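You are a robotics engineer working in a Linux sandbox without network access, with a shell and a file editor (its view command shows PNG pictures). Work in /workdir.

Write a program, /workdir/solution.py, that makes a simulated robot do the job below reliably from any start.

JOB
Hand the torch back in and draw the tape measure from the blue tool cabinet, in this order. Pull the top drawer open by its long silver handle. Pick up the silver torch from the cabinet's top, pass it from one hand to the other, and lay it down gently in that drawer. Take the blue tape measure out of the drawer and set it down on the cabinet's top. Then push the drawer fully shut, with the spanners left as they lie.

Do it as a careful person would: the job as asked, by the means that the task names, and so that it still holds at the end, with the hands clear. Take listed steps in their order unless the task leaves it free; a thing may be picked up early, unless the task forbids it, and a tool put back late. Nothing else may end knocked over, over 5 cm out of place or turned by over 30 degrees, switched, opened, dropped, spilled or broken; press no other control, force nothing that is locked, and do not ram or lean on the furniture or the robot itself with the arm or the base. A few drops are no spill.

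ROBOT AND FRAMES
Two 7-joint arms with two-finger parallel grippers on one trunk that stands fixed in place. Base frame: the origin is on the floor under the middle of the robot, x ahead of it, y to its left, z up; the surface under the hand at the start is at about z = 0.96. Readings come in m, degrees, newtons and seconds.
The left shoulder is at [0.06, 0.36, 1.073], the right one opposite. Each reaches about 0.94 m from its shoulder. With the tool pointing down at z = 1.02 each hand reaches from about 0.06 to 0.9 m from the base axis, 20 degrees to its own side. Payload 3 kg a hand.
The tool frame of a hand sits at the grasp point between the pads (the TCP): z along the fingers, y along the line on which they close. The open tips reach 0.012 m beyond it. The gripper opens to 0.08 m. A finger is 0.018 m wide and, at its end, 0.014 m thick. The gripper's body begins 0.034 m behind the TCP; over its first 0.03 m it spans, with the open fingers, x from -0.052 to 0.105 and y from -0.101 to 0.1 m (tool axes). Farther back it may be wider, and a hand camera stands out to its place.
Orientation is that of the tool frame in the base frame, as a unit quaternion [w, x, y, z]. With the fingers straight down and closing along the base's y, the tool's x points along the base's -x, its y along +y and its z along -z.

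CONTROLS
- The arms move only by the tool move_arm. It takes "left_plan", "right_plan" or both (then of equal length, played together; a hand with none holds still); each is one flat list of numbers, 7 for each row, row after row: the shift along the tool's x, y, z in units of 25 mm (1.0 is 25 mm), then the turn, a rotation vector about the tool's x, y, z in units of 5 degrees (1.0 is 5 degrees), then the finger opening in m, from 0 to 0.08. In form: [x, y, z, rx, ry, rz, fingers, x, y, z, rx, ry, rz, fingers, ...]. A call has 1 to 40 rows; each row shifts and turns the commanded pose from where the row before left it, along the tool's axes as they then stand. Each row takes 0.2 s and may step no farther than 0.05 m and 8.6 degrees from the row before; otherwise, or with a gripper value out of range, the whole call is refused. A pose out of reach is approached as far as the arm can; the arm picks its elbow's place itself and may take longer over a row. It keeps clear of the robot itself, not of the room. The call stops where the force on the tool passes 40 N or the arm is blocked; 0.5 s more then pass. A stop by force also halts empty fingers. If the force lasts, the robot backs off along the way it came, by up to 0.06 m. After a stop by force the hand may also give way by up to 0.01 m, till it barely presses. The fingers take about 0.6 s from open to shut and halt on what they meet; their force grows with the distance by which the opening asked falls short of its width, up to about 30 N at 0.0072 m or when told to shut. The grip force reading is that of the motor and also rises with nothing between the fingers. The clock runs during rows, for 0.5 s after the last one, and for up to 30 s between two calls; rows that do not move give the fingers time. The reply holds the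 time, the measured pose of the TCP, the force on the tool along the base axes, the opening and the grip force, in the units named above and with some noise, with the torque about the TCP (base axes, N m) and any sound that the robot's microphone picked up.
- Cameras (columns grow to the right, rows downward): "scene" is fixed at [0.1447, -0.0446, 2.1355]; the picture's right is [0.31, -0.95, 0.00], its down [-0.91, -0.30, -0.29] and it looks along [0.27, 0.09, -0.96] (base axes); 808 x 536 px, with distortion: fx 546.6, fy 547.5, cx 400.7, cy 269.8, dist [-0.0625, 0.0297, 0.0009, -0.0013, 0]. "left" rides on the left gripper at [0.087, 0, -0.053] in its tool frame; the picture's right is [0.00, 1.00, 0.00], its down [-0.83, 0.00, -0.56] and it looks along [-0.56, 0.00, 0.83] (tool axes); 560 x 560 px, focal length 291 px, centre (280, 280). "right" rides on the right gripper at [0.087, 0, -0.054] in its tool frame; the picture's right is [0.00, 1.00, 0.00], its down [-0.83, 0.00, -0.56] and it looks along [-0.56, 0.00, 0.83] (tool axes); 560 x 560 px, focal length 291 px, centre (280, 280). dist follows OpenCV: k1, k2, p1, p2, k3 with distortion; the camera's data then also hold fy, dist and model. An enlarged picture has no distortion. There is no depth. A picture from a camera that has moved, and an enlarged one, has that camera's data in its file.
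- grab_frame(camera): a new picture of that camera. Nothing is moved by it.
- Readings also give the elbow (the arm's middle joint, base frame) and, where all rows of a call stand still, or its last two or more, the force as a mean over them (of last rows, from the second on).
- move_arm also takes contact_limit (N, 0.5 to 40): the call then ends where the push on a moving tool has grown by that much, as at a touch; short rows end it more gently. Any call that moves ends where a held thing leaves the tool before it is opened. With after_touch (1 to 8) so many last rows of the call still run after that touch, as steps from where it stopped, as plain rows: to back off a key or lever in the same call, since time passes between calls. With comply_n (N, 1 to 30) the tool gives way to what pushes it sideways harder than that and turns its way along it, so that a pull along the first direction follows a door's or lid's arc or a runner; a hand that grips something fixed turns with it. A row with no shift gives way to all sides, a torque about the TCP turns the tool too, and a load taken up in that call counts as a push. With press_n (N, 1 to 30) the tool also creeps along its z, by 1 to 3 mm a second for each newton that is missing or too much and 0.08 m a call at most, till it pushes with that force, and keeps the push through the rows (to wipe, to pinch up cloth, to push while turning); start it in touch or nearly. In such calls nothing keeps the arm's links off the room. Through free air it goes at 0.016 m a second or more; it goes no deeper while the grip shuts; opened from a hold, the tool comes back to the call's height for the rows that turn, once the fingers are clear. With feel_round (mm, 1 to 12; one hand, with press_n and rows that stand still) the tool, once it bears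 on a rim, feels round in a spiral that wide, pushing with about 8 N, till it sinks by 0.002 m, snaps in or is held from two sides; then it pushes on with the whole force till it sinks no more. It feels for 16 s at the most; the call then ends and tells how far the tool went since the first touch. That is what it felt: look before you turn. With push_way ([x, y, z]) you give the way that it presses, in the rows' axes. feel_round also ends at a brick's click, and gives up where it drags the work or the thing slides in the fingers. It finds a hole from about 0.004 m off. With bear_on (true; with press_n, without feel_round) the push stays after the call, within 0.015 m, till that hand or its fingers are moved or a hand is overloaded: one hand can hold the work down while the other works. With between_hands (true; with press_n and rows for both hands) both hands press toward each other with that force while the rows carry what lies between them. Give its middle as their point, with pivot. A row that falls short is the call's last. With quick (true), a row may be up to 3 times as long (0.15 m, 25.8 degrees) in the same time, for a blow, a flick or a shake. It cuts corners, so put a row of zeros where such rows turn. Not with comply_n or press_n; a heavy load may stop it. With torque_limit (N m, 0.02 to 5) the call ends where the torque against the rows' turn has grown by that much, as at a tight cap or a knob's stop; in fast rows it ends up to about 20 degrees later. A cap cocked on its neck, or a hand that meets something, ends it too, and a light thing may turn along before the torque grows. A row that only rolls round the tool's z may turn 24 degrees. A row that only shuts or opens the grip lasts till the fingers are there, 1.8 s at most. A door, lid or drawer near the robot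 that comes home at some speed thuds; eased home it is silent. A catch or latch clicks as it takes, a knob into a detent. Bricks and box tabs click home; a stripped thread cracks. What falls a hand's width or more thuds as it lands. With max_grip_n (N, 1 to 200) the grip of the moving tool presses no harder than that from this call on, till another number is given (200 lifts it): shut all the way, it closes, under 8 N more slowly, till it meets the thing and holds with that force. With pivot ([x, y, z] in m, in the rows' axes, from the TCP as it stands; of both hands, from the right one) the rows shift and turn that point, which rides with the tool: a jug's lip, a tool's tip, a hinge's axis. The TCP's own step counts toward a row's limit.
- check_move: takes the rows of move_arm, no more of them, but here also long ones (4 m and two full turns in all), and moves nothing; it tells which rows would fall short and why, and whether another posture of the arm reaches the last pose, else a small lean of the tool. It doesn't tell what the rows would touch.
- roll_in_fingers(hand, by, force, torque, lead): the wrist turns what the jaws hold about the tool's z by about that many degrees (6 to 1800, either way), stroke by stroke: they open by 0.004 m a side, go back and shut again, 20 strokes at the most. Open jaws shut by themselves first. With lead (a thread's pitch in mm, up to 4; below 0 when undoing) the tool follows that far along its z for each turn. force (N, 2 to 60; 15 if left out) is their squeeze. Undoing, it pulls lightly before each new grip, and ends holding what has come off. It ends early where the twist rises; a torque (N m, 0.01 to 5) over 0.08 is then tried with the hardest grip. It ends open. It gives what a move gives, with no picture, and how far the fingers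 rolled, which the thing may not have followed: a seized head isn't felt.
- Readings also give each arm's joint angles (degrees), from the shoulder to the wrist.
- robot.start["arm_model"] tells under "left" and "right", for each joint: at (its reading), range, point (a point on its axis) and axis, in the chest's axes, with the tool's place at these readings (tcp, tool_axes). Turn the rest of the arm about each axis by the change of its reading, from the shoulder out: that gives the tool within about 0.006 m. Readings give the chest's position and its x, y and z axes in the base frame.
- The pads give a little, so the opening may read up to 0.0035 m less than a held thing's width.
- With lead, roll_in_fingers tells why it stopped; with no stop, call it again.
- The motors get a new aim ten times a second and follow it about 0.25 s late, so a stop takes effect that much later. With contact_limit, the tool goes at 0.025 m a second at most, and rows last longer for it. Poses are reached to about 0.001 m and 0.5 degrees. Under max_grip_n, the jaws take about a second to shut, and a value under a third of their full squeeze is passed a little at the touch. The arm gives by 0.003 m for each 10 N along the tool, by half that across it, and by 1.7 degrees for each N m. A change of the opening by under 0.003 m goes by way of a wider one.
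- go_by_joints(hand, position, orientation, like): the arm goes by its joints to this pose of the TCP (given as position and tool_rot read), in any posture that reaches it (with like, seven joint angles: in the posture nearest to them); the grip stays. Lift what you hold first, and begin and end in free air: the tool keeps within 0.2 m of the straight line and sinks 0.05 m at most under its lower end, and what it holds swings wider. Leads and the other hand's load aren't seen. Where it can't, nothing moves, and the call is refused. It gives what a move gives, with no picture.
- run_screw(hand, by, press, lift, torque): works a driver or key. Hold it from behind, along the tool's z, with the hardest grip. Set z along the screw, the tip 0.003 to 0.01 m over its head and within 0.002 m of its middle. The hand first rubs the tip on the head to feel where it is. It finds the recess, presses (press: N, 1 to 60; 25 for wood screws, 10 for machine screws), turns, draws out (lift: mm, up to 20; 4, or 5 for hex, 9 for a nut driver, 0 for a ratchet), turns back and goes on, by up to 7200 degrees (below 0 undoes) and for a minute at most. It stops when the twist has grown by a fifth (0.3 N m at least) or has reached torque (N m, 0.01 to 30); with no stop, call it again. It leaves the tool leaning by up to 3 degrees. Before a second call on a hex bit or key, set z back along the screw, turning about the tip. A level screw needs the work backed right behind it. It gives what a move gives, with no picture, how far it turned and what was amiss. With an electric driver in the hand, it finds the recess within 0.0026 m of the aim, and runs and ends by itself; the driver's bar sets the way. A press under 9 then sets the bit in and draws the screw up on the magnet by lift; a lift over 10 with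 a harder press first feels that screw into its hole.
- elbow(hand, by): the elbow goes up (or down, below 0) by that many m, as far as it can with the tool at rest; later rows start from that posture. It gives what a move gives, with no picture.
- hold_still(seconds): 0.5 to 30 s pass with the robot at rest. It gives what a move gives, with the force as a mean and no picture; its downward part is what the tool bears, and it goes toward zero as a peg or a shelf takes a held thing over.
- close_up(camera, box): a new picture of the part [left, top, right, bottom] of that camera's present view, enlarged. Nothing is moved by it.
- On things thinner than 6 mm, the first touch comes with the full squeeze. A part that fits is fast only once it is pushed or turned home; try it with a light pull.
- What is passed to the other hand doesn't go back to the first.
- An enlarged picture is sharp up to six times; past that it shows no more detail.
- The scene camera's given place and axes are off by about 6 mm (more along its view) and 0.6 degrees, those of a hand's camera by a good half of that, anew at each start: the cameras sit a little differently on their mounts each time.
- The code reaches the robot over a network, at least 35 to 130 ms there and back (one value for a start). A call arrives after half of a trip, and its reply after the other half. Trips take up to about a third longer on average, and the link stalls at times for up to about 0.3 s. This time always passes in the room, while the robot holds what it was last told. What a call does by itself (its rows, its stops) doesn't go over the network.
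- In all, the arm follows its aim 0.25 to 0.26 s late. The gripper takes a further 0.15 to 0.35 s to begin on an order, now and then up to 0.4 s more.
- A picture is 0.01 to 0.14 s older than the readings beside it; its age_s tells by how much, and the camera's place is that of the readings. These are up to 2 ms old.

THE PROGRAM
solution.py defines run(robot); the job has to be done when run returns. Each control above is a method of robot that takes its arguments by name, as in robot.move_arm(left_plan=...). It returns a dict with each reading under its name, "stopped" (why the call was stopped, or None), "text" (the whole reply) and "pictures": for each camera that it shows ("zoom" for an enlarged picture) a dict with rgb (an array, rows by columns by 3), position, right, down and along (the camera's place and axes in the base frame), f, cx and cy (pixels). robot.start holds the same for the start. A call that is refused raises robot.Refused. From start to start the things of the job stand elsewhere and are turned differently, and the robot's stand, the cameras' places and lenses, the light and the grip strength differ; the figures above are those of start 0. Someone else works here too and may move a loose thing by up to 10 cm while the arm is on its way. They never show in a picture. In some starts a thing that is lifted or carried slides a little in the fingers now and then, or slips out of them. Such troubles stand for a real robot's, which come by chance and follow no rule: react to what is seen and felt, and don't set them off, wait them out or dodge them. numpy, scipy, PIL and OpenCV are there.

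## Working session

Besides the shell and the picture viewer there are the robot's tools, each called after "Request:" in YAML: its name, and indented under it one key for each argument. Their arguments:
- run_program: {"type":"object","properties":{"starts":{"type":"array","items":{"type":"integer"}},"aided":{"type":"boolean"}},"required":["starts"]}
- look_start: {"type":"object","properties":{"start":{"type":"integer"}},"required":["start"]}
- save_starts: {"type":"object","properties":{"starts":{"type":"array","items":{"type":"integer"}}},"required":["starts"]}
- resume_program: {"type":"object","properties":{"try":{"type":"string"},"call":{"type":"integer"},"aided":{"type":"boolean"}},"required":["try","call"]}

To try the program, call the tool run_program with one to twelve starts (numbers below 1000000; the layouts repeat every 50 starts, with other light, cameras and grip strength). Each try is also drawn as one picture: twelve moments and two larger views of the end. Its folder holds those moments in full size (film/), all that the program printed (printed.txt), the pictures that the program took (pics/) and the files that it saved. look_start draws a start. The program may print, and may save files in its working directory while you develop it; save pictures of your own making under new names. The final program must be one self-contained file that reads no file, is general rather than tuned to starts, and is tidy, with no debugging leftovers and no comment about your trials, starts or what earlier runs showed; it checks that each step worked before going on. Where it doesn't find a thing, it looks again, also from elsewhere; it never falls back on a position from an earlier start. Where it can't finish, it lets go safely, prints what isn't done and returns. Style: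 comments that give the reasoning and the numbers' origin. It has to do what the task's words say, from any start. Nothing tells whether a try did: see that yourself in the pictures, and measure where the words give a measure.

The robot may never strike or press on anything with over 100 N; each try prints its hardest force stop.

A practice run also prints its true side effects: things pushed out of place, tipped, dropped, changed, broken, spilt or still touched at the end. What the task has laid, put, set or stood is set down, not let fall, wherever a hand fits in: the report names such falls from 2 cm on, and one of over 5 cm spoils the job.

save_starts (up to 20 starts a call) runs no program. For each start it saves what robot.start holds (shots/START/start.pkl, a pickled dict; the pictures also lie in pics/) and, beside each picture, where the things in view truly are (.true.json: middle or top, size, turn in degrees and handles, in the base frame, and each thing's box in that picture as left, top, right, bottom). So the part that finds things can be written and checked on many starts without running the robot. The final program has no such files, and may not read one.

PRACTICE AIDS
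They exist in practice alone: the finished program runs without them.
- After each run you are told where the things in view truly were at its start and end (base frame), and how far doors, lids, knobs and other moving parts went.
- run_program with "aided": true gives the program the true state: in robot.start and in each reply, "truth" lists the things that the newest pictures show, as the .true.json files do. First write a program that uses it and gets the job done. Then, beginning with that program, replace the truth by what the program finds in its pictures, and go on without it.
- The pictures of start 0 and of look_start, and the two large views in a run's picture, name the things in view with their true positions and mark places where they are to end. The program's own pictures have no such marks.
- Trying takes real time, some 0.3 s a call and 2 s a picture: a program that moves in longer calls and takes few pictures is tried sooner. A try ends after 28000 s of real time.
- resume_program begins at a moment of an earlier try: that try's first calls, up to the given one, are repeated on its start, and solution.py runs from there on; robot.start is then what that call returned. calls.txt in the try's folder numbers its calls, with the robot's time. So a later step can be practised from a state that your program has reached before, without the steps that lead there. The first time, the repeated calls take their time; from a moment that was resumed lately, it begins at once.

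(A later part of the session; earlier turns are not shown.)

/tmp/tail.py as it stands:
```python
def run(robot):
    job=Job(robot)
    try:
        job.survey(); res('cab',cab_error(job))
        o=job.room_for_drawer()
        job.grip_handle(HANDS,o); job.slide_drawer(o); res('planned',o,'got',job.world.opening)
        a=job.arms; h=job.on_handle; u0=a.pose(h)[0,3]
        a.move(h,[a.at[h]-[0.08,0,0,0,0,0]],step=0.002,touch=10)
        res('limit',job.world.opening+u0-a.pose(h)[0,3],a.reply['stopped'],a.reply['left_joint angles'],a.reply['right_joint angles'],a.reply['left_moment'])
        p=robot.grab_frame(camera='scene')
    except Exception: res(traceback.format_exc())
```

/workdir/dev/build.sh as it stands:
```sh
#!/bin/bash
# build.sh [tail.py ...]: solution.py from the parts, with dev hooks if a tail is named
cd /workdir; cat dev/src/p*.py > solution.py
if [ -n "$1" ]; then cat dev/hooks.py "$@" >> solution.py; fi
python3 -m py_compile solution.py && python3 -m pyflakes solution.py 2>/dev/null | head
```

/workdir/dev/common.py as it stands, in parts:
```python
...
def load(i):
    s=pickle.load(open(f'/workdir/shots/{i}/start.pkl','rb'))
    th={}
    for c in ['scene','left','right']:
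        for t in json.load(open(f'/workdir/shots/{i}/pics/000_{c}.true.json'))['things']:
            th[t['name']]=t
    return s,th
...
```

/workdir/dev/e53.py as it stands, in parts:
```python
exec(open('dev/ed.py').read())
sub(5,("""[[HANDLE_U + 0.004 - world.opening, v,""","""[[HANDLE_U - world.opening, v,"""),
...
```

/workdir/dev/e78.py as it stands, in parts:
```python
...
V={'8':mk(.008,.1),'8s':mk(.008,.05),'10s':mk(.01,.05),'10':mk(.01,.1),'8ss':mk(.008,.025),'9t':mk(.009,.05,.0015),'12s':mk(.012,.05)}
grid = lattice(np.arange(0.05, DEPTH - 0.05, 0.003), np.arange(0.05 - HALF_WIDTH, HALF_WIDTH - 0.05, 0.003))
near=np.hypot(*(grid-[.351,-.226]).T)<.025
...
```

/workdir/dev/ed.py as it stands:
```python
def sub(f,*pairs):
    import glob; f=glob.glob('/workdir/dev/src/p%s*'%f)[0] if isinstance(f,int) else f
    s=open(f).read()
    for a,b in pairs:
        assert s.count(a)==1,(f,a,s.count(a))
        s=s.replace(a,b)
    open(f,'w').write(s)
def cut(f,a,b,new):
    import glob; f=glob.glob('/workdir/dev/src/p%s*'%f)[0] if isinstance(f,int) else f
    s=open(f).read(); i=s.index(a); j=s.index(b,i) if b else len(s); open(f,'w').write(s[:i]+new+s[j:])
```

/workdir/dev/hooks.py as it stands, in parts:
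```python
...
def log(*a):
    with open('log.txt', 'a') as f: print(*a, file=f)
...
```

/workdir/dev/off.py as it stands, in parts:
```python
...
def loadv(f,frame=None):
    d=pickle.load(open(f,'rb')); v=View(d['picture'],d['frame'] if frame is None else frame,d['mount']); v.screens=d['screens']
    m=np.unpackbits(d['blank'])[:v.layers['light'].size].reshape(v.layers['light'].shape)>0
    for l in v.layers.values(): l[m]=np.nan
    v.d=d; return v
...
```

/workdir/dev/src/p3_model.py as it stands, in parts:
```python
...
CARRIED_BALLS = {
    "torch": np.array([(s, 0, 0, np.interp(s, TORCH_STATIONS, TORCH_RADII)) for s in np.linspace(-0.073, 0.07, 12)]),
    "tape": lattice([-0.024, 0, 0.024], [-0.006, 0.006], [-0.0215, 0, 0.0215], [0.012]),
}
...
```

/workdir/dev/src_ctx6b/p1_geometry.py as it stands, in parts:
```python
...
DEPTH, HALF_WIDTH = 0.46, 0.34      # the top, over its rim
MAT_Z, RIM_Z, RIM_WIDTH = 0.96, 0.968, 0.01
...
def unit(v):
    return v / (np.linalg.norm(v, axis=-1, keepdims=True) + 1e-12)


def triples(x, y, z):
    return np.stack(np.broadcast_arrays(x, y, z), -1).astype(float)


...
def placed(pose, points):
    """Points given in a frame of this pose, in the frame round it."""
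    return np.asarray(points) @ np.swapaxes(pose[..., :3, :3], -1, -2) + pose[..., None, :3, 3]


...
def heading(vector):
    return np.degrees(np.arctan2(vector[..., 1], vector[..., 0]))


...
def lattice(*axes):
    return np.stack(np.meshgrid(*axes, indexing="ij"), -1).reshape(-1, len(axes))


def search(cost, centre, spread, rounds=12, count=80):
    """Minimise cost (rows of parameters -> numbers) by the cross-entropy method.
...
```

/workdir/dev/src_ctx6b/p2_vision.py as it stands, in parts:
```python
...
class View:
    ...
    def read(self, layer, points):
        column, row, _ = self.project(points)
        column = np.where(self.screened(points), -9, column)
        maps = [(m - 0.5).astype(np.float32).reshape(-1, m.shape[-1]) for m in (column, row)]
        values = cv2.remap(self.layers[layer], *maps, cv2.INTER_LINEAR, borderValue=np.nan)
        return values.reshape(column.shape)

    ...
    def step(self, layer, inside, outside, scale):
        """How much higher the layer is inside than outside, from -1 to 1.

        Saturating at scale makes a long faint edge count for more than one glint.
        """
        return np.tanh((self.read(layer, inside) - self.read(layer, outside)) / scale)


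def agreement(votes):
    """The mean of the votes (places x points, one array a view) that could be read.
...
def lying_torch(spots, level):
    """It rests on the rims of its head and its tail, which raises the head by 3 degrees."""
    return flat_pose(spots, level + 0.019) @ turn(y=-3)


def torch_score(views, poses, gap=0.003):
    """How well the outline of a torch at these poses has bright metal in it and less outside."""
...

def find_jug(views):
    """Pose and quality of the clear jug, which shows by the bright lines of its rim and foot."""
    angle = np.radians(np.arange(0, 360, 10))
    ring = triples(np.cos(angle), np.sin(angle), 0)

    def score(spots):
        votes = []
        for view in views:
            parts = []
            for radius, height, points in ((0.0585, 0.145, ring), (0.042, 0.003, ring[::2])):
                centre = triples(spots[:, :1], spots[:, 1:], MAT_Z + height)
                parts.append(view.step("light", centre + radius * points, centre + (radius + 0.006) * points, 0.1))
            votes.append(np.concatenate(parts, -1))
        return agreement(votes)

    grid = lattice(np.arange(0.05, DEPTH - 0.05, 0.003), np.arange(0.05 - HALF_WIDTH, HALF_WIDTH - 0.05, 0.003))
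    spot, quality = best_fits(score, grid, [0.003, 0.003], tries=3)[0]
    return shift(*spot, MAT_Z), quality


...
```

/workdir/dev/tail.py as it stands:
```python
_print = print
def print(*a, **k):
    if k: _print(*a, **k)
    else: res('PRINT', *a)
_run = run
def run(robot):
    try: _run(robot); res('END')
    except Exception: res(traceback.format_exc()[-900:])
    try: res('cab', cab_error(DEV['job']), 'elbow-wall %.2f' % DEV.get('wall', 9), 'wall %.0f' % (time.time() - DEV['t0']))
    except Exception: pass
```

```bash
cd /workdir; cat > /tmp/e.py <<'E'
exec(open('dev/ed.py').read())
cut(2,'''def find_jug(''','''    grid = lattice(np.arange(0.05, DEPTH - 0.05, 0.003)''','''def find_jug(views):
    """Pose and quality of the clear jug, which shows by the faint bright rings of its rim and foot."""
    angle = np.radians(np.arange(0, 360, 10))
    ring = triples(np.cos(angle), np.sin(angle), 0)

    def score(spots):
        votes = []
        for view in views:
            parts = []
            for radius, height in ((0.0585, 0.143), (0.045, 0.002)):
                on = triples(spots[:, :1], spots[:, 1:], MAT_Z + height) + radius * ring
                # It has to be darker to both sides, or any bright thing's edge would pass for a ring.
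                parts.append(np.minimum(*(view.step("light", on, on + gap * ring, 0.05) for gap in (-0.012, 0.012))))
            votes.append(np.concatenate(parts, -1))
        return agreement(votes)

''')
E
python3 /tmp/e.py; awk 'length>120' dev/src/*.py
python3 - <<'E'
import glob,re,numpy as np
from collections import Counter
np.set_printoptions(precision=3,suppress=True,linewidth=200)
can=[];tor=[];tape=[];sp=Counter();spb=[]
num=lambda s:np.array(re.findall(r'-?\d+\.?\d*(?:e-?\d+)?',s),float)
for f in sorted(glob.glob('runs/03[3-9]*/log.txt')+glob.glob('runs/04*/log.txt')):
    for l in open(f):
        l=l.strip(); r=f.split('/')[1]
        m=re.match(r'find_(\w+) \[(.*?)\] q(\S+) true \[(.*?)\]',l)
        if m:
            a,q,t=num(m[2]),float(m[3]),num(m[4])
            if m[1]=='oil_can':
                d=np.radians(a[3]); can.append([*((t[:2]-a[:2])@np.array([[np.cos(d),-np.sin(d)],[np.sin(d),np.cos(d)]])),(a[3]-t[3])%360-180,q])
            if m[1]=='torch' and q>.5:
                e=np.hypot(*(a[:2]-t[:2])); y=(a[3]-t[3]+180)%360-180
                tor.append(e)
                if e>.012 or abs(y)>8: print(r,'torch',a,q,t)
        if l.startswith('find_spanners'):
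            S=[num(x) for x in re.findall(r'array\((.*?)\)',l)]; sp[len(S)]+=1
            if len(S)!=3 or sorted(np.round([s[1]/.167 for s in S]))!=[-1,0,1]: print(r,'spanners',np.array(S).tolist())
can=np.array(can); print('can',len(can),can.min(0),can.max(0)); print('torch',len(tor),np.percentile(tor,[50,95])); print(sp)
E
```

```text
034_start68 torch [  0.124   0.18    0.979 154.073] 0.91 [  0.144   0.178   0.982 -25.492   0.   ]
034_start69 torch [   0.371    0.069    0.979 -142.05 ] 0.63 [   0.341    0.069    0.982 -159.252    0.   ]
034_start69 torch [   0.352    0.076    0.979 -157.754] 0.75 [   0.341    0.069    0.982 -159.252    0.   ]
034_start69 torch [   0.368    0.07     0.979 -143.028] 0.62 [   0.341    0.069    0.982 -159.252    0.   ]
034_start70 torch [   0.117    0.032    0.979 -129.752] 0.79 [ 0.123  0.043  0.982 44.094  0.   ]
038_start103 torch [ -0.143  -0.088   0.871 169.648] 0.74 [ -0.122  -0.097   0.871 166.961  72.   ]
041_start231 torch [ 0.252  0.049  0.979 72.445] 0.69 [ 0.264  0.091  0.982 71.89   0.   ]
042_start240 torch [   0.083    0.016    0.979 -159.326] 0.88 [   0.102    0.021    0.982 -161.017    0.   ]
042_start242 torch [ 0.094  0.233  0.979 11.736] 0.84 [ 0.106  0.239  0.981  8.783 36.   ]
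043_start259 spanners [[-0.112, -0.169, -1.064], [-0.113, 0.165, -4.588], [-0.103, -0.002, -1.791], [-0.297, -0.201, -85.198]]
can 113 [-0.008 -0.023 -5.048  0.66 ] [ 0.036  0.005 76.191  0.95 ]
torch 244 [0.003 0.008]
Counter({3: 110, 4: 1})
```

```bash
cd /workdir; grep find_oil_can runs/03[3-9]*/log.txt runs/04*/log.txt | sed -E 's/[][]/ /g; s/q//; s/\/log.txt://' | awk '{y=($6-$12+720)%360-180; if (y>6||y<-6) print $1,$3,$4,$6,$7,"true",$9,$10,$12}'; for s in 68 70; do grep -B3 -A3 find_torch runs/034_start$s/log.txt | sed -E 's/ +/ /g' | cut -c1-140 | grep -v '^#' | head -24; echo; done
```

```text
runs/038_start98 0.12 -0.183 176.334 0.84 true 0.129 -0.161 -79.857
 view v02 right ['survey', 'views_of_top', 'view_from']
 find_oil_can [ 0.131 -0.13 0.96 94.46 ] q0.66 true [ 0.132 -0.113 1.053 -80.492 0. ] 1.5s
 find_jug [ 0.356 -0.218 0.96 0. ] q0.37 true [ 0.361 -0.229 1.032 -60.492 0. ] 4.3s
 find_torch [ 0.229 0.133 0.979 -23.914] q0.74 true [ 0.226 0.14 0.982 -24.492 0. ] 12.0s
>> open_drawer [] wall 42
--
 view v07 left zoom ['close_in', 'g', 'look_again']
 note torch q0.41
 view v08 left ['close_in', 'g', 'look_again']
 find_torch [ 0.124 0.18 0.979 154.073] q0.91 true [ 0.144 0.178 0.982 -25.492 0. ] 2.1s
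 note torch q0.91
<< now [ 0.124 0.18 0.979 154.073] true [ 0.144 0.178 0.982 -25.492 0. ]
>> reach_for ['torch', ('left', 'right')] wall 161
--
 view v11 left zoom ['close_in', 'g', 'look_again']
 note torch q0.45
 view v12 left ['close_in', 'g', 'look_again']
 find_torch [ 0.139 0.173 0.979 -23.55 ] q0.69 true [ 0.144 0.178 0.982 -25.492 0. ] 1.2s
 note torch q0.69
<< now [ 0.139 0.173 0.979 -23.55 ] true [ 0.144 0.178 0.982 -25.492 0. ]
--
 view v13 left zoom ['close_in', 'g', 'look_again']
 note torch q0.79
 view v14 left ['close_in', 'g', 'look_again']

 view v02 right ['survey', 'views_of_top', 'view_from']
 find_oil_can [ 0.131 -0.173 0.96 99.647] q0.93 true [ 0.132 -0.149 1.053 -79.906 0. ] 0.6s
 find_jug [ 0.35 -0.226 0.96 0. ] q0.47 true [ 0.362 -0.239 1.032 -59.906 0. ] 2.1s
 find_torch [ 0.113 0.141 0.979 46.796] q0.93 true [ 0.115 0.142 0.982 46.094 0. ] 12.7s
>> open_drawer [] wall 33
--
 view v05 left zoom ['close_in', 'g', 'look_again']
 note torch q0.20
 view v06 left ['close_in', 'g', 'look_again']
 find_torch [ 0.117 0.032 0.979 -129.752] q0.79 true [ 0.123 0.043 0.982 44.094 0. ] 3.0s
 note torch q0.79
<< now [ 0.117 0.032 0.979 -129.752] true [ 0.123 0.043 0.982 44.094 0. ]
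>> reach_for ['torch', ('left', 'right')] wall 108
--
 view v07 left zoom ['close_in', 'g', 'look_again']
 note torch q0.66
 view v08 left ['close_in', 'g', 'look_again']
 find_torch [ 0.121 0.044 0.979 44.886] q0.87 true [ 0.123 0.043 0.982 44.094 0. ] 3.4s
 note torch q0.87
<< now [ 0.121 0.044 0.979 44.886] true [ 0.123 0.043 0.982 44.094 0. ]
>> reach_for ['torch', ('left', 'right')] wall 116
--
 view v13 right zoom ['release', 'g', 'look_again']
 note torch q0.90
```

```bash
cd /workdir; cat > dev/e80.py <<'E'
exec(open('/workdir/dev/off.py').read())
part=int(sys.argv[1]); items=[]
fs=sorted(glob.glob('/workdir/runs/03[4-9]_*/v*.pkl')+glob.glob('/workdir/runs/04*/v*.pkl'))
t0=time.time()
for f in fs[part::2]:
    if time.time()-t0>540: print('time',f); break
    d=pickle.load(open(f,'rb'))
    if 'look_again' not in d['where'] or 'close_in' not in d['where']: continue
    t=[t for t in d['truth'] or [] if t['name']=='torch']
    if not t: continue
    c=placed(d['frame'],[t[0]['centre']])[0]
    if np.linalg.norm(c-d['pose'][d['hand']][:3,3])>.2 or c[2]<.95: continue
    v=loadv(f); y=t[0]['yaw']+heading(d['frame'][:3,0]); T=lying_torch([*c[:2],y],MAT_Z)
    if np.isfinite(v.read("light", placed(T, CARRIED_BALLS['torch'][:, :3]))).mean() < 0.6: continue
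    r=[]
    for flip in (0,180):
        row,cost=min((search(lambda s:-torch_score([v],lying_torch(s,MAT_Z)),[*(c[:2]+k*T[:2,0]),y+flip],[.005,.005,3]) for k in (-.02,0,.02)),key=lambda x:x[1])
        r+=[-cost,np.hypot(*(row[:2]-c[:2]))]
    sight=unit(c-v.eye)
    items.append((f,*r,sight@T[:3,0],d['pose'][d['hand']][2,3]))
pickle.dump(items,open('/tmp/fl%d.pkl'%part,'wb'))
E
(OMP_NUM_THREADS=1 python3 dev/e80.py 0 & OMP_NUM_THREADS=1 python3 dev/e80.py 1; wait); python3 - <<'E'
import pickle,numpy as np
np.set_printoptions(precision=3,suppress=True,linewidth=200)
I=sum((pickle.load(open('/tmp/fl%d.pkl'%k,'rb')) for k in (0,1)),[]); a=np.array([i[1:] for i in I])
for name,m in (('high',a[:,5]>1.04),('low',a[:,5]<=1.04)):
    b=a[m]; print(name,len(b),'flipped wins',(b[:,2]>b[:,0]).sum(),'margin',np.percentile(b[:,0]-b[:,2],[0,5,25,50]),'err>1cm',(b[:,1]>.01).sum())
for i in I:
    if i[3]>i[1] and i[6]>1.04: print(i[0][14:],np.array(i[1:]))
E
```

```text
high 175 flipped wins 0 margin [0.016 0.108 0.15  0.202] err>1cm 8
low 189 flipped wins 0 margin [0.034 0.095 0.141 0.196] err>1cm 18
```

```bash
cd /workdir; dev/build.sh dev/tail.py; python3 -c "import ast;ast.parse(open('solution.py').read())"; python3 - <<'E'
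s=open('/workdir/dev/sm').read()
s=s.replace("        elif l.startswith('>> reach_for'): last","""        elif l.startswith('find_jug') or l.startswith('find_oil'):
            n=np.array(re.findall(r'-?\\d+\\.?\\d*',l),float)
            if len(n)>9 and np.hypot(*(n[:2]-n[5:7]))>.035 or n[4]<.3: print('  ',l[:110])
        elif l.startswith('>> reach_for'): last""")
open('/workdir/dev/sm','w').write(s)
E
dev/sm 43 | grep -c find_
```

```text
3
```

Request:
run_program:
  starts: [246,261,262,265,267,268,269,285,296,297,299,270]
  aided: true

```text
start 246: the program ran to its end; ended at 255 s after 125 calls; force stops 0; side effects: none; picture: runs/044_start246/film.png
truly, at the start (base frame, m): top tool cabinet drawer middle [0.671, -0.04, 0.872], slid to 0.0 (shut 0.0, open 0.375); torch middle [0.651, 0.207, 0.982], turned 111.0 degrees; tool cabinet top top [0.77, -0.04, 0.96], turned -90.0 degrees; oil can middle [0.67, -0.171, 1.053], turned -80.0 degrees; measuring jug middle [0.9, -0.28, 1.032], turned -60.0 degrees
truly, at the end (base frame, m): top tool cabinet drawer middle [0.671, -0.04, 0.872], slid to 0.0 (shut 0.0, open 0.375); torch middle [0.685, 0.044, 0.872], turned -176.0 degrees; tape measure middle [0.716, 0.032, 0.993], turned -111.0 degrees; tool cabinet top top [0.77, -0.04, 0.96], turned -90.0 degrees; polisher switch middle [0.565, -0.72, 0.933], turned to 0.0 degrees (shut 0.0, open 90.0)
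truly, parts that move: top tool cabinet drawer slides from 0 (shut) to 375 (open) mm: 0 at the start, 0 to 358.9 on the way, 0 at the end; polisher switch turns from 0 (shut) to 90 (open) degrees: 0 at the start, 0 to 0 on the way, 0 at the end; vice screw bar turns from 0 (shut) to 200 (open) degrees: 0 at the start, 0 to 0 on the way, 0 at the end; vice jaw slides from 0 (shut) to 80 (open) mm: 0 at the start, 0 to 0 on the way, 0 at the end

start 261: the program ran to its end; ended at 248 s after 129 calls; force stops 0; side effects: none; picture: runs/044_start261/film.png
truly, at the start (base frame, m): top tool cabinet drawer middle [0.571, 0.01, 0.872], slid to 0.0 (shut 0.0, open 0.375); torch middle [0.537, 0.186, 0.982], turned 43.0 degrees; tool cabinet top top [0.67, 0.01, 0.96], turned -90.0 degrees; oil can middle [0.614, -0.18, 1.053], turned -80.0 degrees; measuring jug middle [0.8, -0.23, 1.032], turned -60.0 degrees
truly, at the end (base frame, m): top tool cabinet drawer middle [0.571, 0.01, 0.872], slid to 0.0 (shut 0.0, open 0.375); torch middle [0.611, 0.096, 0.872], turned 23.0 degrees; tape measure middle [0.627, 0.007, 0.993], turned -161.0 degrees; tool cabinet top top [0.67, 0.01, 0.96], turned -90.0 degrees; polisher switch middle [0.465, -0.67, 0.933], turned to 0.0 degrees (shut 0.0, open 90.0)
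truly, parts that move: top tool cabinet drawer slides from 0 (shut) to 375 (open) mm: 0 at the start, 0 to 278.2 on the way, 0 at the end; vice screw bar turns from 0 (shut) to 200 (open) degrees: 0 at the start, 0 to 0 on the way, 0 at the end; vice jaw slides from 0 (shut) to 80 (open) mm: 0 at the start, 0 to 0 on the way, 0 at the end; polisher switch turns from 0 (shut) to 90 (open) degrees: 0 at the start, 0 to 0 on the way, 0 at the end

start 262: the program ran to its end; ended at 269 s after 131 calls; force stops 0; side effects: none; picture: runs/044_start262/film.png
truly, at the start (base frame, m): top tool cabinet drawer middle [0.671, 0.06, 0.872], slid to 0.0 (shut 0.0, open 0.375); torch middle [0.737, 0.165, 0.982], turned 156.0 degrees; tool cabinet top top [0.77, 0.06, 0.96], turned -90.0 degrees; oil can middle [0.72, -0.13, 1.053], turned -80.0 degrees; measuring jug middle [0.9, -0.18, 1.032], turned -60.0 degrees
truly, at the end (base frame, m): top tool cabinet drawer middle [0.671, 0.06, 0.872], slid to -0.0 (shut 0.0, open 0.375); torch middle [0.764, 0.156, 0.874], turned 1.0 degrees; tape measure middle [0.722, 0.058, 0.993], turned 61.0 degrees; tool cabinet top top [0.77, 0.06, 0.96], turned -90.0 degrees; polisher switch middle [0.565, -0.62, 0.933], turned to 0.0 degrees (shut 0.0, open 90.0)
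truly, parts that move: top tool cabinet drawer slides from 0 (shut) to 375 (open) mm: 0 at the start, 0 to 357 on the way, -0 at the end; polisher switch turns from 0 (shut) to 90 (open) degrees: 0 at the start, 0 to 0 on the way, 0 at the end; vice screw bar turns from 0 (shut) to 200 (open) degrees: 0 at the start, 0 to 0 on the way, 0 at the end

start 265: the program ran to its end; ended at 288 s after 149 calls; force stops 0; side effects: none; picture: runs/044_start265/film.png
truly, at the start (base frame, m): top tool cabinet drawer middle [0.621, -0.04, 0.872], slid to 0.0 (shut 0.0, open 0.375); torch middle [0.873, 0.17, 0.982], turned 115.0 degrees; tool cabinet top top [0.72, -0.04, 0.96], turned -90.0 degrees; oil can middle [0.67, -0.23, 1.053], turned -80.0 degrees; measuring jug middle [0.85, -0.28, 1.032], turned -60.0 degrees
truly, at the end (base frame, m): top tool cabinet drawer middle [0.621, -0.04, 0.872], slid to 0.0 (shut 0.0, open 0.375); torch middle [0.623, 0.057, 0.868], turned 179.0 degrees; tape measure middle [0.674, -0.039, 0.993], turned 65.0 degrees; tool cabinet top top [0.72, -0.04, 0.96], turned -90.0 degrees; polisher switch middle [0.515, -0.72, 0.933], turned to 0.0 degrees (shut 0.0, open 90.0)
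truly, parts that move: top tool cabinet drawer slides from 0 (shut) to 375 (open) mm: 0 at the start, 0 to 308.3 on the way, 0 at the end; vice screw bar turns from 0 (shut) to 200 (open) degrees: 0 at the start, 0 to 0 on the way, 0 at the end; vice jaw slides from 0 (shut) to 80 (open) mm: 0 at the start, 0 to 0 on the way, 0 at the end; polisher switch turns from 0 (shut) to 90 (open) degrees: 0 at the start, 0 to 0 on the way, 0 at the end

start 267: the program ran to its end; ended at 259 s after 128 calls; force stops 0; side effects: none; picture: runs/044_start267/film.png
truly, at the start (base frame, m): top tool cabinet drawer middle [0.571, -0.04, 0.872], slid to 0.0 (shut 0.0, open 0.375); torch middle [0.586, 0.09, 0.982], turned 35.0 degrees; tool cabinet top top [0.67, -0.04, 0.96], turned -90.0 degrees; oil can middle [0.57, -0.278, 1.053], turned -80.0 degrees; measuring jug middle [0.8, -0.28, 1.032], turned -60.0 degrees
truly, at the end (base frame, m): top tool cabinet drawer middle [0.571, -0.04, 0.872], slid to 0.0001 (shut 0.0, open 0.375); tape measure middle [0.618, -0.032, 0.993], turned -84.0 degrees; tool cabinet top top [0.67, -0.04, 0.96], turned -90.0 degrees; polisher switch middle [0.465, -0.72, 0.933], turned to 0.0 degrees (shut 0.0, open 90.0)
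truly, parts that move: top tool cabinet drawer slides from 0 (shut) to 375 (open) mm: 0 at the start, 0 to 258.4 on the way, 0.1 at the end; polisher switch turns from 0 (shut) to 90 (open) degrees: 0 at the start, 0 to 0 on the way, 0 at the end; vice screw bar turns from 0 (shut) to 200 (open) degrees: 0 at the start, 0 to 0 on the way, 0 at the end; vice jaw slides from 0 (shut) to 80 (open) mm: 0 at the start, 0 to 0 on the way, 0 at the end

start 268: the program ran to its end; ended at 290 s after 132 calls; force stops 0; side effects: none; picture: runs/044_start268/film.png
truly, at the start (base frame, m): top tool cabinet drawer middle [0.621, 0.01, 0.872], slid to 0.0 (shut 0.0, open 0.375); torch middle [0.712, 0.138, 0.982], turned -24.0 degrees; tool cabinet top top [0.72, 0.01, 0.96], turned -90.0 degrees; oil can middle [0.62, -0.116, 1.053], turned -80.0 degrees; measuring jug middle [0.85, -0.23, 1.032], turned -60.0 degrees
truly, at the end (base frame, m): top tool cabinet drawer middle [0.621, 0.01, 0.872], slid to 0.0 (shut 0.0, open 0.375); torch middle [0.7, -0.08, 0.871], turned 166.0 degrees; tape measure middle [0.678, 0.017, 0.993], turned 166.0 degrees; tool cabinet top top [0.72, 0.01, 0.96], turned -90.0 degrees; polisher switch middle [0.515, -0.67, 0.933], turned to 0.0 degrees (shut 0.0, open 90.0)
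truly, parts that move: top tool cabinet drawer slides from 0 (shut) to 375 (open) mm: 0 at the start, 0 to 328.6 on the way, 0 at the end; vice screw bar turns from 0 (shut) to 200 (open) degrees: 0 at the start, 0 to 0 on the way, 0 at the end; polisher mop turns from 0 (shut) to 360 (open) degrees: 0 at the start, 0 to 0 on the way, 0 at the end; polisher switch turns from 0 (shut) to 90 (open) degrees: 0 at the start, 0 to 0 on the way, 0 at the end

start 269: the program ran to its end; ended at 287 s after 136 calls; force stops 0; side effects: none; picture: runs/044_start269/film.png
truly, at the start (base frame, m): top tool cabinet drawer middle [0.721, 0.11, 0.872], slid to 0.0 (shut 0.0, open 0.375); torch middle [0.889, 0.233, 0.982], turned -164.0 degrees; tool cabinet top top [0.82, 0.11, 0.96], turned -90.0 degrees; oil can middle [0.769, -0.08, 1.053], turned -80.0 degrees; measuring jug middle [0.95, -0.13, 1.032], turned -60.0 degrees
truly, at the end (base frame, m): top tool cabinet drawer middle [0.721, 0.11, 0.872], slid to 0.0 (shut 0.0, open 0.375); torch middle [0.725, 0.201, 0.872], turned -177.0 degrees; tape measure middle [0.774, 0.109, 0.993], turned -97.0 degrees; tool cabinet top top [0.82, 0.11, 0.96], turned -90.0 degrees; polisher switch middle [0.615, -0.57, 0.933], turned to 0.0 degrees (shut 0.0, open 90.0)
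truly, parts that move: top tool cabinet drawer slides from 0 (shut) to 375 (open) mm: 0 at the start, 0 to 367.6 on the way, 0 at the end; second tool cabinet drawer slides from 0 (shut) to 375 (open) mm: 0 at the start, 0 to 0 on the way, 0 at the end; third tool cabinet drawer slides from 0 (shut) to 375 (open) mm: 0 at the start, 0 to 0 on the way, 0 at the end; fourth tool cabinet drawer slides from 0 (shut) to 375 (open) mm: 0 at the start, 0 to 0 on the way, 0 at the end; polisher switch turns from 0 (shut) to 90 (open) degrees: 0 at the start, 0 to 0 on the way, 0 at the end

start 285: the program ran to its end; ended at 410 s after 201 calls; force stops 0; side effects: none; picture: runs/044_start285/film.png
truly, at the start (base frame, m): top tool cabinet drawer middle [0.621, 0.01, 0.872], slid to 0.0 (shut 0.0, open 0.375); torch middle [0.776, 0.088, 0.982], turned -31.0 degrees; tool cabinet top top [0.72, 0.01, 0.96], turned -90.0 degrees; oil can middle [0.551, -0.18, 1.053], turned -80.0 degrees; measuring jug middle [0.85, -0.23, 1.032], turned -60.0 degrees
truly, at the end (base frame, m): top tool cabinet drawer middle [0.621, 0.01, 0.872], slid to -0.0 (shut 0.0, open 0.375); torch middle [0.698, -0.076, 0.871], turned 172.0 degrees; tape measure middle [0.673, 0.006, 0.993], turned 2.0 degrees; tool cabinet top top [0.72, 0.01, 0.96], turned -90.0 degrees; polisher switch middle [0.515, -0.67, 0.933], turned to 0.0 degrees (shut 0.0, open 90.0)
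truly, parts that move: top tool cabinet drawer slides from 0 (shut) to 375 (open) mm: 0 at the start, 0 to 329.8 on the way, -0 at the end; polisher mop turns from 0 (shut) to 360 (open) degrees: 0 at the start, 0 to 0 on the way, 0 at the end; polisher switch turns from 0 (shut) to 90 (open) degrees: 0 at the start, 0 to 0 on the way, 0 at the end

start 296: the program ran to its end; ended at 327 s after 161 calls; force stops 0; side effects: none; picture: runs/044_start296/film.png
truly, at the start (base frame, m): top tool cabinet drawer middle [0.671, -0.04, 0.872], slid to 0.0 (shut 0.0, open 0.375); torch middle [0.651, 0.207, 0.982], turned 111.0 degrees; tool cabinet top top [0.77, -0.04, 0.96], turned -90.0 degrees; oil can middle [0.67, -0.171, 1.053], turned -80.0 degrees; measuring jug middle [0.9, -0.28, 1.032], turned -60.0 degrees
truly, at the end (base frame, m): top tool cabinet drawer middle [0.671, -0.04, 0.872], slid to 0.0 (shut 0.0, open 0.375); torch middle [0.684, 0.043, 0.872], turned -175.0 degrees; tape measure middle [0.704, -0.011, 0.993], turned -95.0 degrees; tool cabinet top top [0.77, -0.04, 0.96], turned -90.0 degrees; polisher switch middle [0.565, -0.72, 0.933], turned to 0.0 degrees (shut 0.0, open 90.0)
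truly, parts that move: top tool cabinet drawer slides from 0 (shut) to 375 (open) mm: 0 at the start, 0 to 356.9 on the way, 0 at the end; polisher switch turns from 0 (shut) to 90 (open) degrees: 0 at the start, 0 to 0 on the way, 0 at the end; second tool cabinet drawer slides from 0 (shut) to 375 (open) mm: 0 at the start, 0 to 0 on the way, 0 at the end; third tool cabinet drawer slides from 0 (shut) to 375 (open) mm: 0 at the start, 0 to 0 on the way, 0 at the end; fourth tool cabinet drawer slides from 0 (shut) to 375 (open) mm: 0 at the start, 0 to 0 on the way, 0 at the end; vice screw bar turns from 0 (shut) to 200 (open) degrees: 0 at the start, 0 to 0 on the way, 0 at the end; vice jaw slides from 0 (shut) to 80 (open) mm: 0 at the start, 0 to 0 on the way, 0 at the end

start 297: the program ran to its end; ended at 241 s after 120 calls; force stops 0; side effects: none; picture: runs/044_start297/film.png
truly, at the start (base frame, m): top tool cabinet drawer middle [0.621, 0.01, 0.872], slid to 0.0 (shut 0.0, open 0.375); torch middle [0.661, 0.082, 0.982], turned 78.0 degrees; tool cabinet top top [0.72, 0.01, 0.96], turned -90.0 degrees; oil can middle [0.579, -0.18, 1.053], turned -80.0 degrees; measuring jug middle [0.85, -0.23, 1.032], turned -60.0 degrees
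truly, at the end (base frame, m): top tool cabinet drawer middle [0.621, 0.01, 0.872], slid to 0.0 (shut 0.0, open 0.375); torch middle [0.633, 0.095, 0.872], turned -175.0 degrees; tape measure middle [0.677, 0.011, 0.993], turned -144.0 degrees; tool cabinet top top [0.72, 0.01, 0.96], turned -90.0 degrees; polisher switch middle [0.515, -0.67, 0.933], turned to 0.0 degrees (shut 0.0, open 90.0)
truly, parts that move: top tool cabinet drawer slides from 0 (shut) to 375 (open) mm: 0 at the start, 0 to 329.2 on the way, 0 at the end; polisher switch turns from 0 (shut) to 90 (open) degrees: 0 at the start, 0 to 0 on the way, 0 at the end

start 299: the program ran to its end; ended at 255 s after 126 calls; force stops 0; side effects: none; picture: runs/044_start299/film.png
truly, at the start (base frame, m): top tool cabinet drawer middle [0.671, 0.01, 0.872], slid to 0.0 (shut 0.0, open 0.375); torch middle [0.868, 0.133, 0.982], turned 72.0 degrees; tool cabinet top top [0.77, 0.01, 0.96], turned -90.0 degrees; oil can middle [0.727, -0.18, 1.053], turned -80.0 degrees
truly, at the end (base frame, m): top tool cabinet drawer middle [0.671, 0.01, 0.872], slid to 0.0 (shut 0.0, open 0.375); torch middle [0.705, 0.103, 0.87], turned -176.0 degrees; tape measure middle [0.716, 0.018, 0.993], turned -132.0 degrees; tool cabinet top top [0.77, 0.01, 0.96], turned -90.0 degrees; polisher switch middle [0.565, -0.67, 0.933], turned to 0.0 degrees (shut 0.0, open 90.0)
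truly, parts that move: top tool cabinet drawer slides from 0 (shut) to 375 (open) mm: 0 at the start, 0 to 367.4 on the way, 0 at the end; polisher switch turns from 0 (shut) to 90 (open) degrees: 0 at the start, 0 to 0 on the way, 0 at the end; vice screw bar turns from 0 (shut) to 200 (open) degrees: 0 at the start, 0 to 0 on the way, 0 at the end; vice jaw slides from 0 (shut) to 80 (open) mm: 0 at the start, 0 to 0 on the way, 0 at the end

start 270: the program ran to its end; ended at 249 s after 124 calls; force stops 0; side effects: none; picture: runs/044_start270/film.png
truly, at the start (base frame, m): top tool cabinet drawer middle [0.621, -0.04, 0.872], slid to 0.0 (shut 0.0, open 0.375); torch middle [0.603, 0.101, 0.982], turned 46.0 degrees; tool cabinet top top [0.72, -0.04, 0.96], turned -90.0 degrees; oil can middle [0.62, -0.19, 1.053], turned -80.0 degrees; measuring jug middle [0.85, -0.28, 1.032], turned -60.0 degrees
truly, at the end (base frame, m): top tool cabinet drawer middle [0.621, -0.04, 0.872], slid to -0.0 (shut 0.0, open 0.375); torch middle [0.676, 0.065, 0.872], turned 12.0 degrees; tape measure middle [0.675, -0.015, 0.993], turned -145.0 degrees; tool cabinet top top [0.72, -0.04, 0.96], turned -90.0 degrees; polisher switch middle [0.515, -0.72, 0.933], turned to 0.0 degrees (shut 0.0, open 90.0)
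truly, parts that move: top tool cabinet drawer slides from 0 (shut) to 375 (open) mm: 0 at the start, 0 to 298.3 on the way, -0 at the end; polisher switch turns from 0 (shut) to 90 (open) degrees: 0 at the start, 0 to 0 on the way, 0 at the end; vice screw bar turns from 0 (shut) to 200 (open) degrees: 0 at the start, 0 to 0 on the way, 0 at the end
```

```bash
cd /workdir; dev/sm 44 | cut -c1-150; dev/lg 267 'set_down' 170 | head -12
```

```text
== 044_start246
   open 0.359 depth -0.008 lat -0.230 yaw -92 err [1. -2.]
== 044_start261
   open 0.278 depth -0.121 lat -0.247 yaw -163 err [0. -2.]
== 044_start262
   open 0.357 depth -0.289 lat -0.246 yaw 66 err [-0. 2.]
== 044_start265
   open 0.308 depth -0.147 lat -0.238 yaw 48 err [1. -2.]
   #56 SLIP L [0.158 0.168 1.032]
   #102 inhand [-4.4 -2.1 5.3] yaw 1.0 tilt 139 M [0.08,
   #143 t276 R n16 [-0.031 -0.064 0.916] [-0. -90. 90.] w0.0239 F [-5.2, -1.1, -0.8] T20 STOP16: touch
== 044_start267
   open 0.258 depth -0.194 lat 0.038 yaw -112 err [-1. 1.]
   #122 t247 R n16 [-0.033 -0.063 0.916] [0. -90. 90.] w0.0243 F [-0.1, -0.1, -0.1] T20 STOP16: touch
== 044_start268
   open 0.329 depth 0.040 lat 0.078 yaw 171 err [-2. 0.]
== 044_start269
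   open 0.367 depth 0.010 lat -0.093 yaw -93 err [-1. -0.]
== 044_start270
   #23 t47 R n10 [-0.329 -0.065 0.916] [-0. -90. 90.] w0.0236 F [-2.2, -0.7, 0.2] T10 STOP8: touch
   open 0.299 depth -0.199 lat -0.082 yaw -169 err [1. 1.]
== 044_start285
   open 0.330 depth 0.039 lat 0.112 yaw -22 err [0. 1.]
   #118 SLIP R [-0.136 0.107 0.925]
   #147 SLIP R [-0.071 0.098 1.012]
== 044_start296
   #23 t50 R n10 [-0.39 -0.061 0.916] [0. -90. 90.] w0.0241 F [0.3, 7.6, -0.3] T10 STOP10: touch
   open 0.357 depth -0.006 lat -0.230 yaw -92 err [3. 1.]
   #97 SLIP L [-0.147 -0.23 0.963]
== 044_start297
   open 0.329 depth -0.090 lat -0.244 yaw -146 err [1. 1.]
== 044_start299
   open 0.367 depth -0.145 lat -0.247 yaw -151 err [1. -0.]
>> set_down ['right'] wall 115
#72 t136 R n12 [0.006 0.147 1.046] [21. -14. 71.] w0.0287 F [0.0, 0.3, -2.1] q [69 3 -19 128 7 25 -26] 
 inhand [-0.3 -3.5 -1.] yaw 3.6 tilt 79 M [-0.06, 0.06, 0.04] pics []
#73 t139 R n10 [-0.137 0.189 1.058] [10. -4. 18.] w0.0287 F [0.4, 0.4, -1.8] q [75 -1 -10 125 0 46 46] 
 inhand [-1.3 -3.5 -1.] yaw 3.5 tilt 94 M [-0.01, 0.1, 0.01] pics []
#75 t148 R n40 [-0.113 0.23 0.887] [9. -3. 20.] w0.0286 F [0.6, -0.4, -2.7] q [76 23 -12 120 13 28 35] T4 
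 inhand [-1.1 -3.2 -1.] yaw 3.5 tilt 94 M [-0.01, 0.06, 0.02] pics []
#76 t149 R n3 [-0.109 0.239 0.877] [9. -2. 20.] w0.0286 F [0.2, -1.7, -2.4] q [75 26 -11 118 14 29 33] T4 
 inhand [-0.8 -3.1 -1.5] yaw 4.1 tilt 95 M [-0.04, 0.07, -0.14] pics []
#77 t151 R n10 [-0.108 0.24 0.874] [9. -2. 20.] w0.0286 F [0.3, -1.2, -2.1] q [75 26 -11 118 15 28 33] T3 STOP4: touch
 inhand [-1. -3.7 -1.4] yaw 3.1 tilt 95 M [-0.07, 0.07, -0.14] pics []
#78 t152 R n3 [-0.109 0.24 0.874] [9. -2. 20.] w0.0496 F [-0.3, 0.0, 0.7] q [75 26 -11 118 15 28 33] 
```

```bash
cd /workdir; cp -r dev/src dev/src_ctx7a; python3 -c "
import random; random.seed(7)
L=[l for l in range(50) if l not in (14,48)]; random.shuffle(L)
S=[l+50*random.randrange(20,2000) for l in L]
for k in range(4): print(S[12*k:12*k+12])"
```

```text
[39140, 10984, 57065, 73916, 7410, 58797, 7111, 64367, 22082, 51837, 70691, 55443]
[44779, 80558, 33150, 48673, 60970, 95562, 47446, 38025, 31672, 26449, 82330, 19439]
[72569, 80851, 25986, 9368, 59831, 31707, 54795, 51677, 90628, 36155, 75652, 46963]
[30483, 63394, 8488, 13074, 53406, 43835, 17854, 78503, 36042, 16576, 96559, 51071]
```

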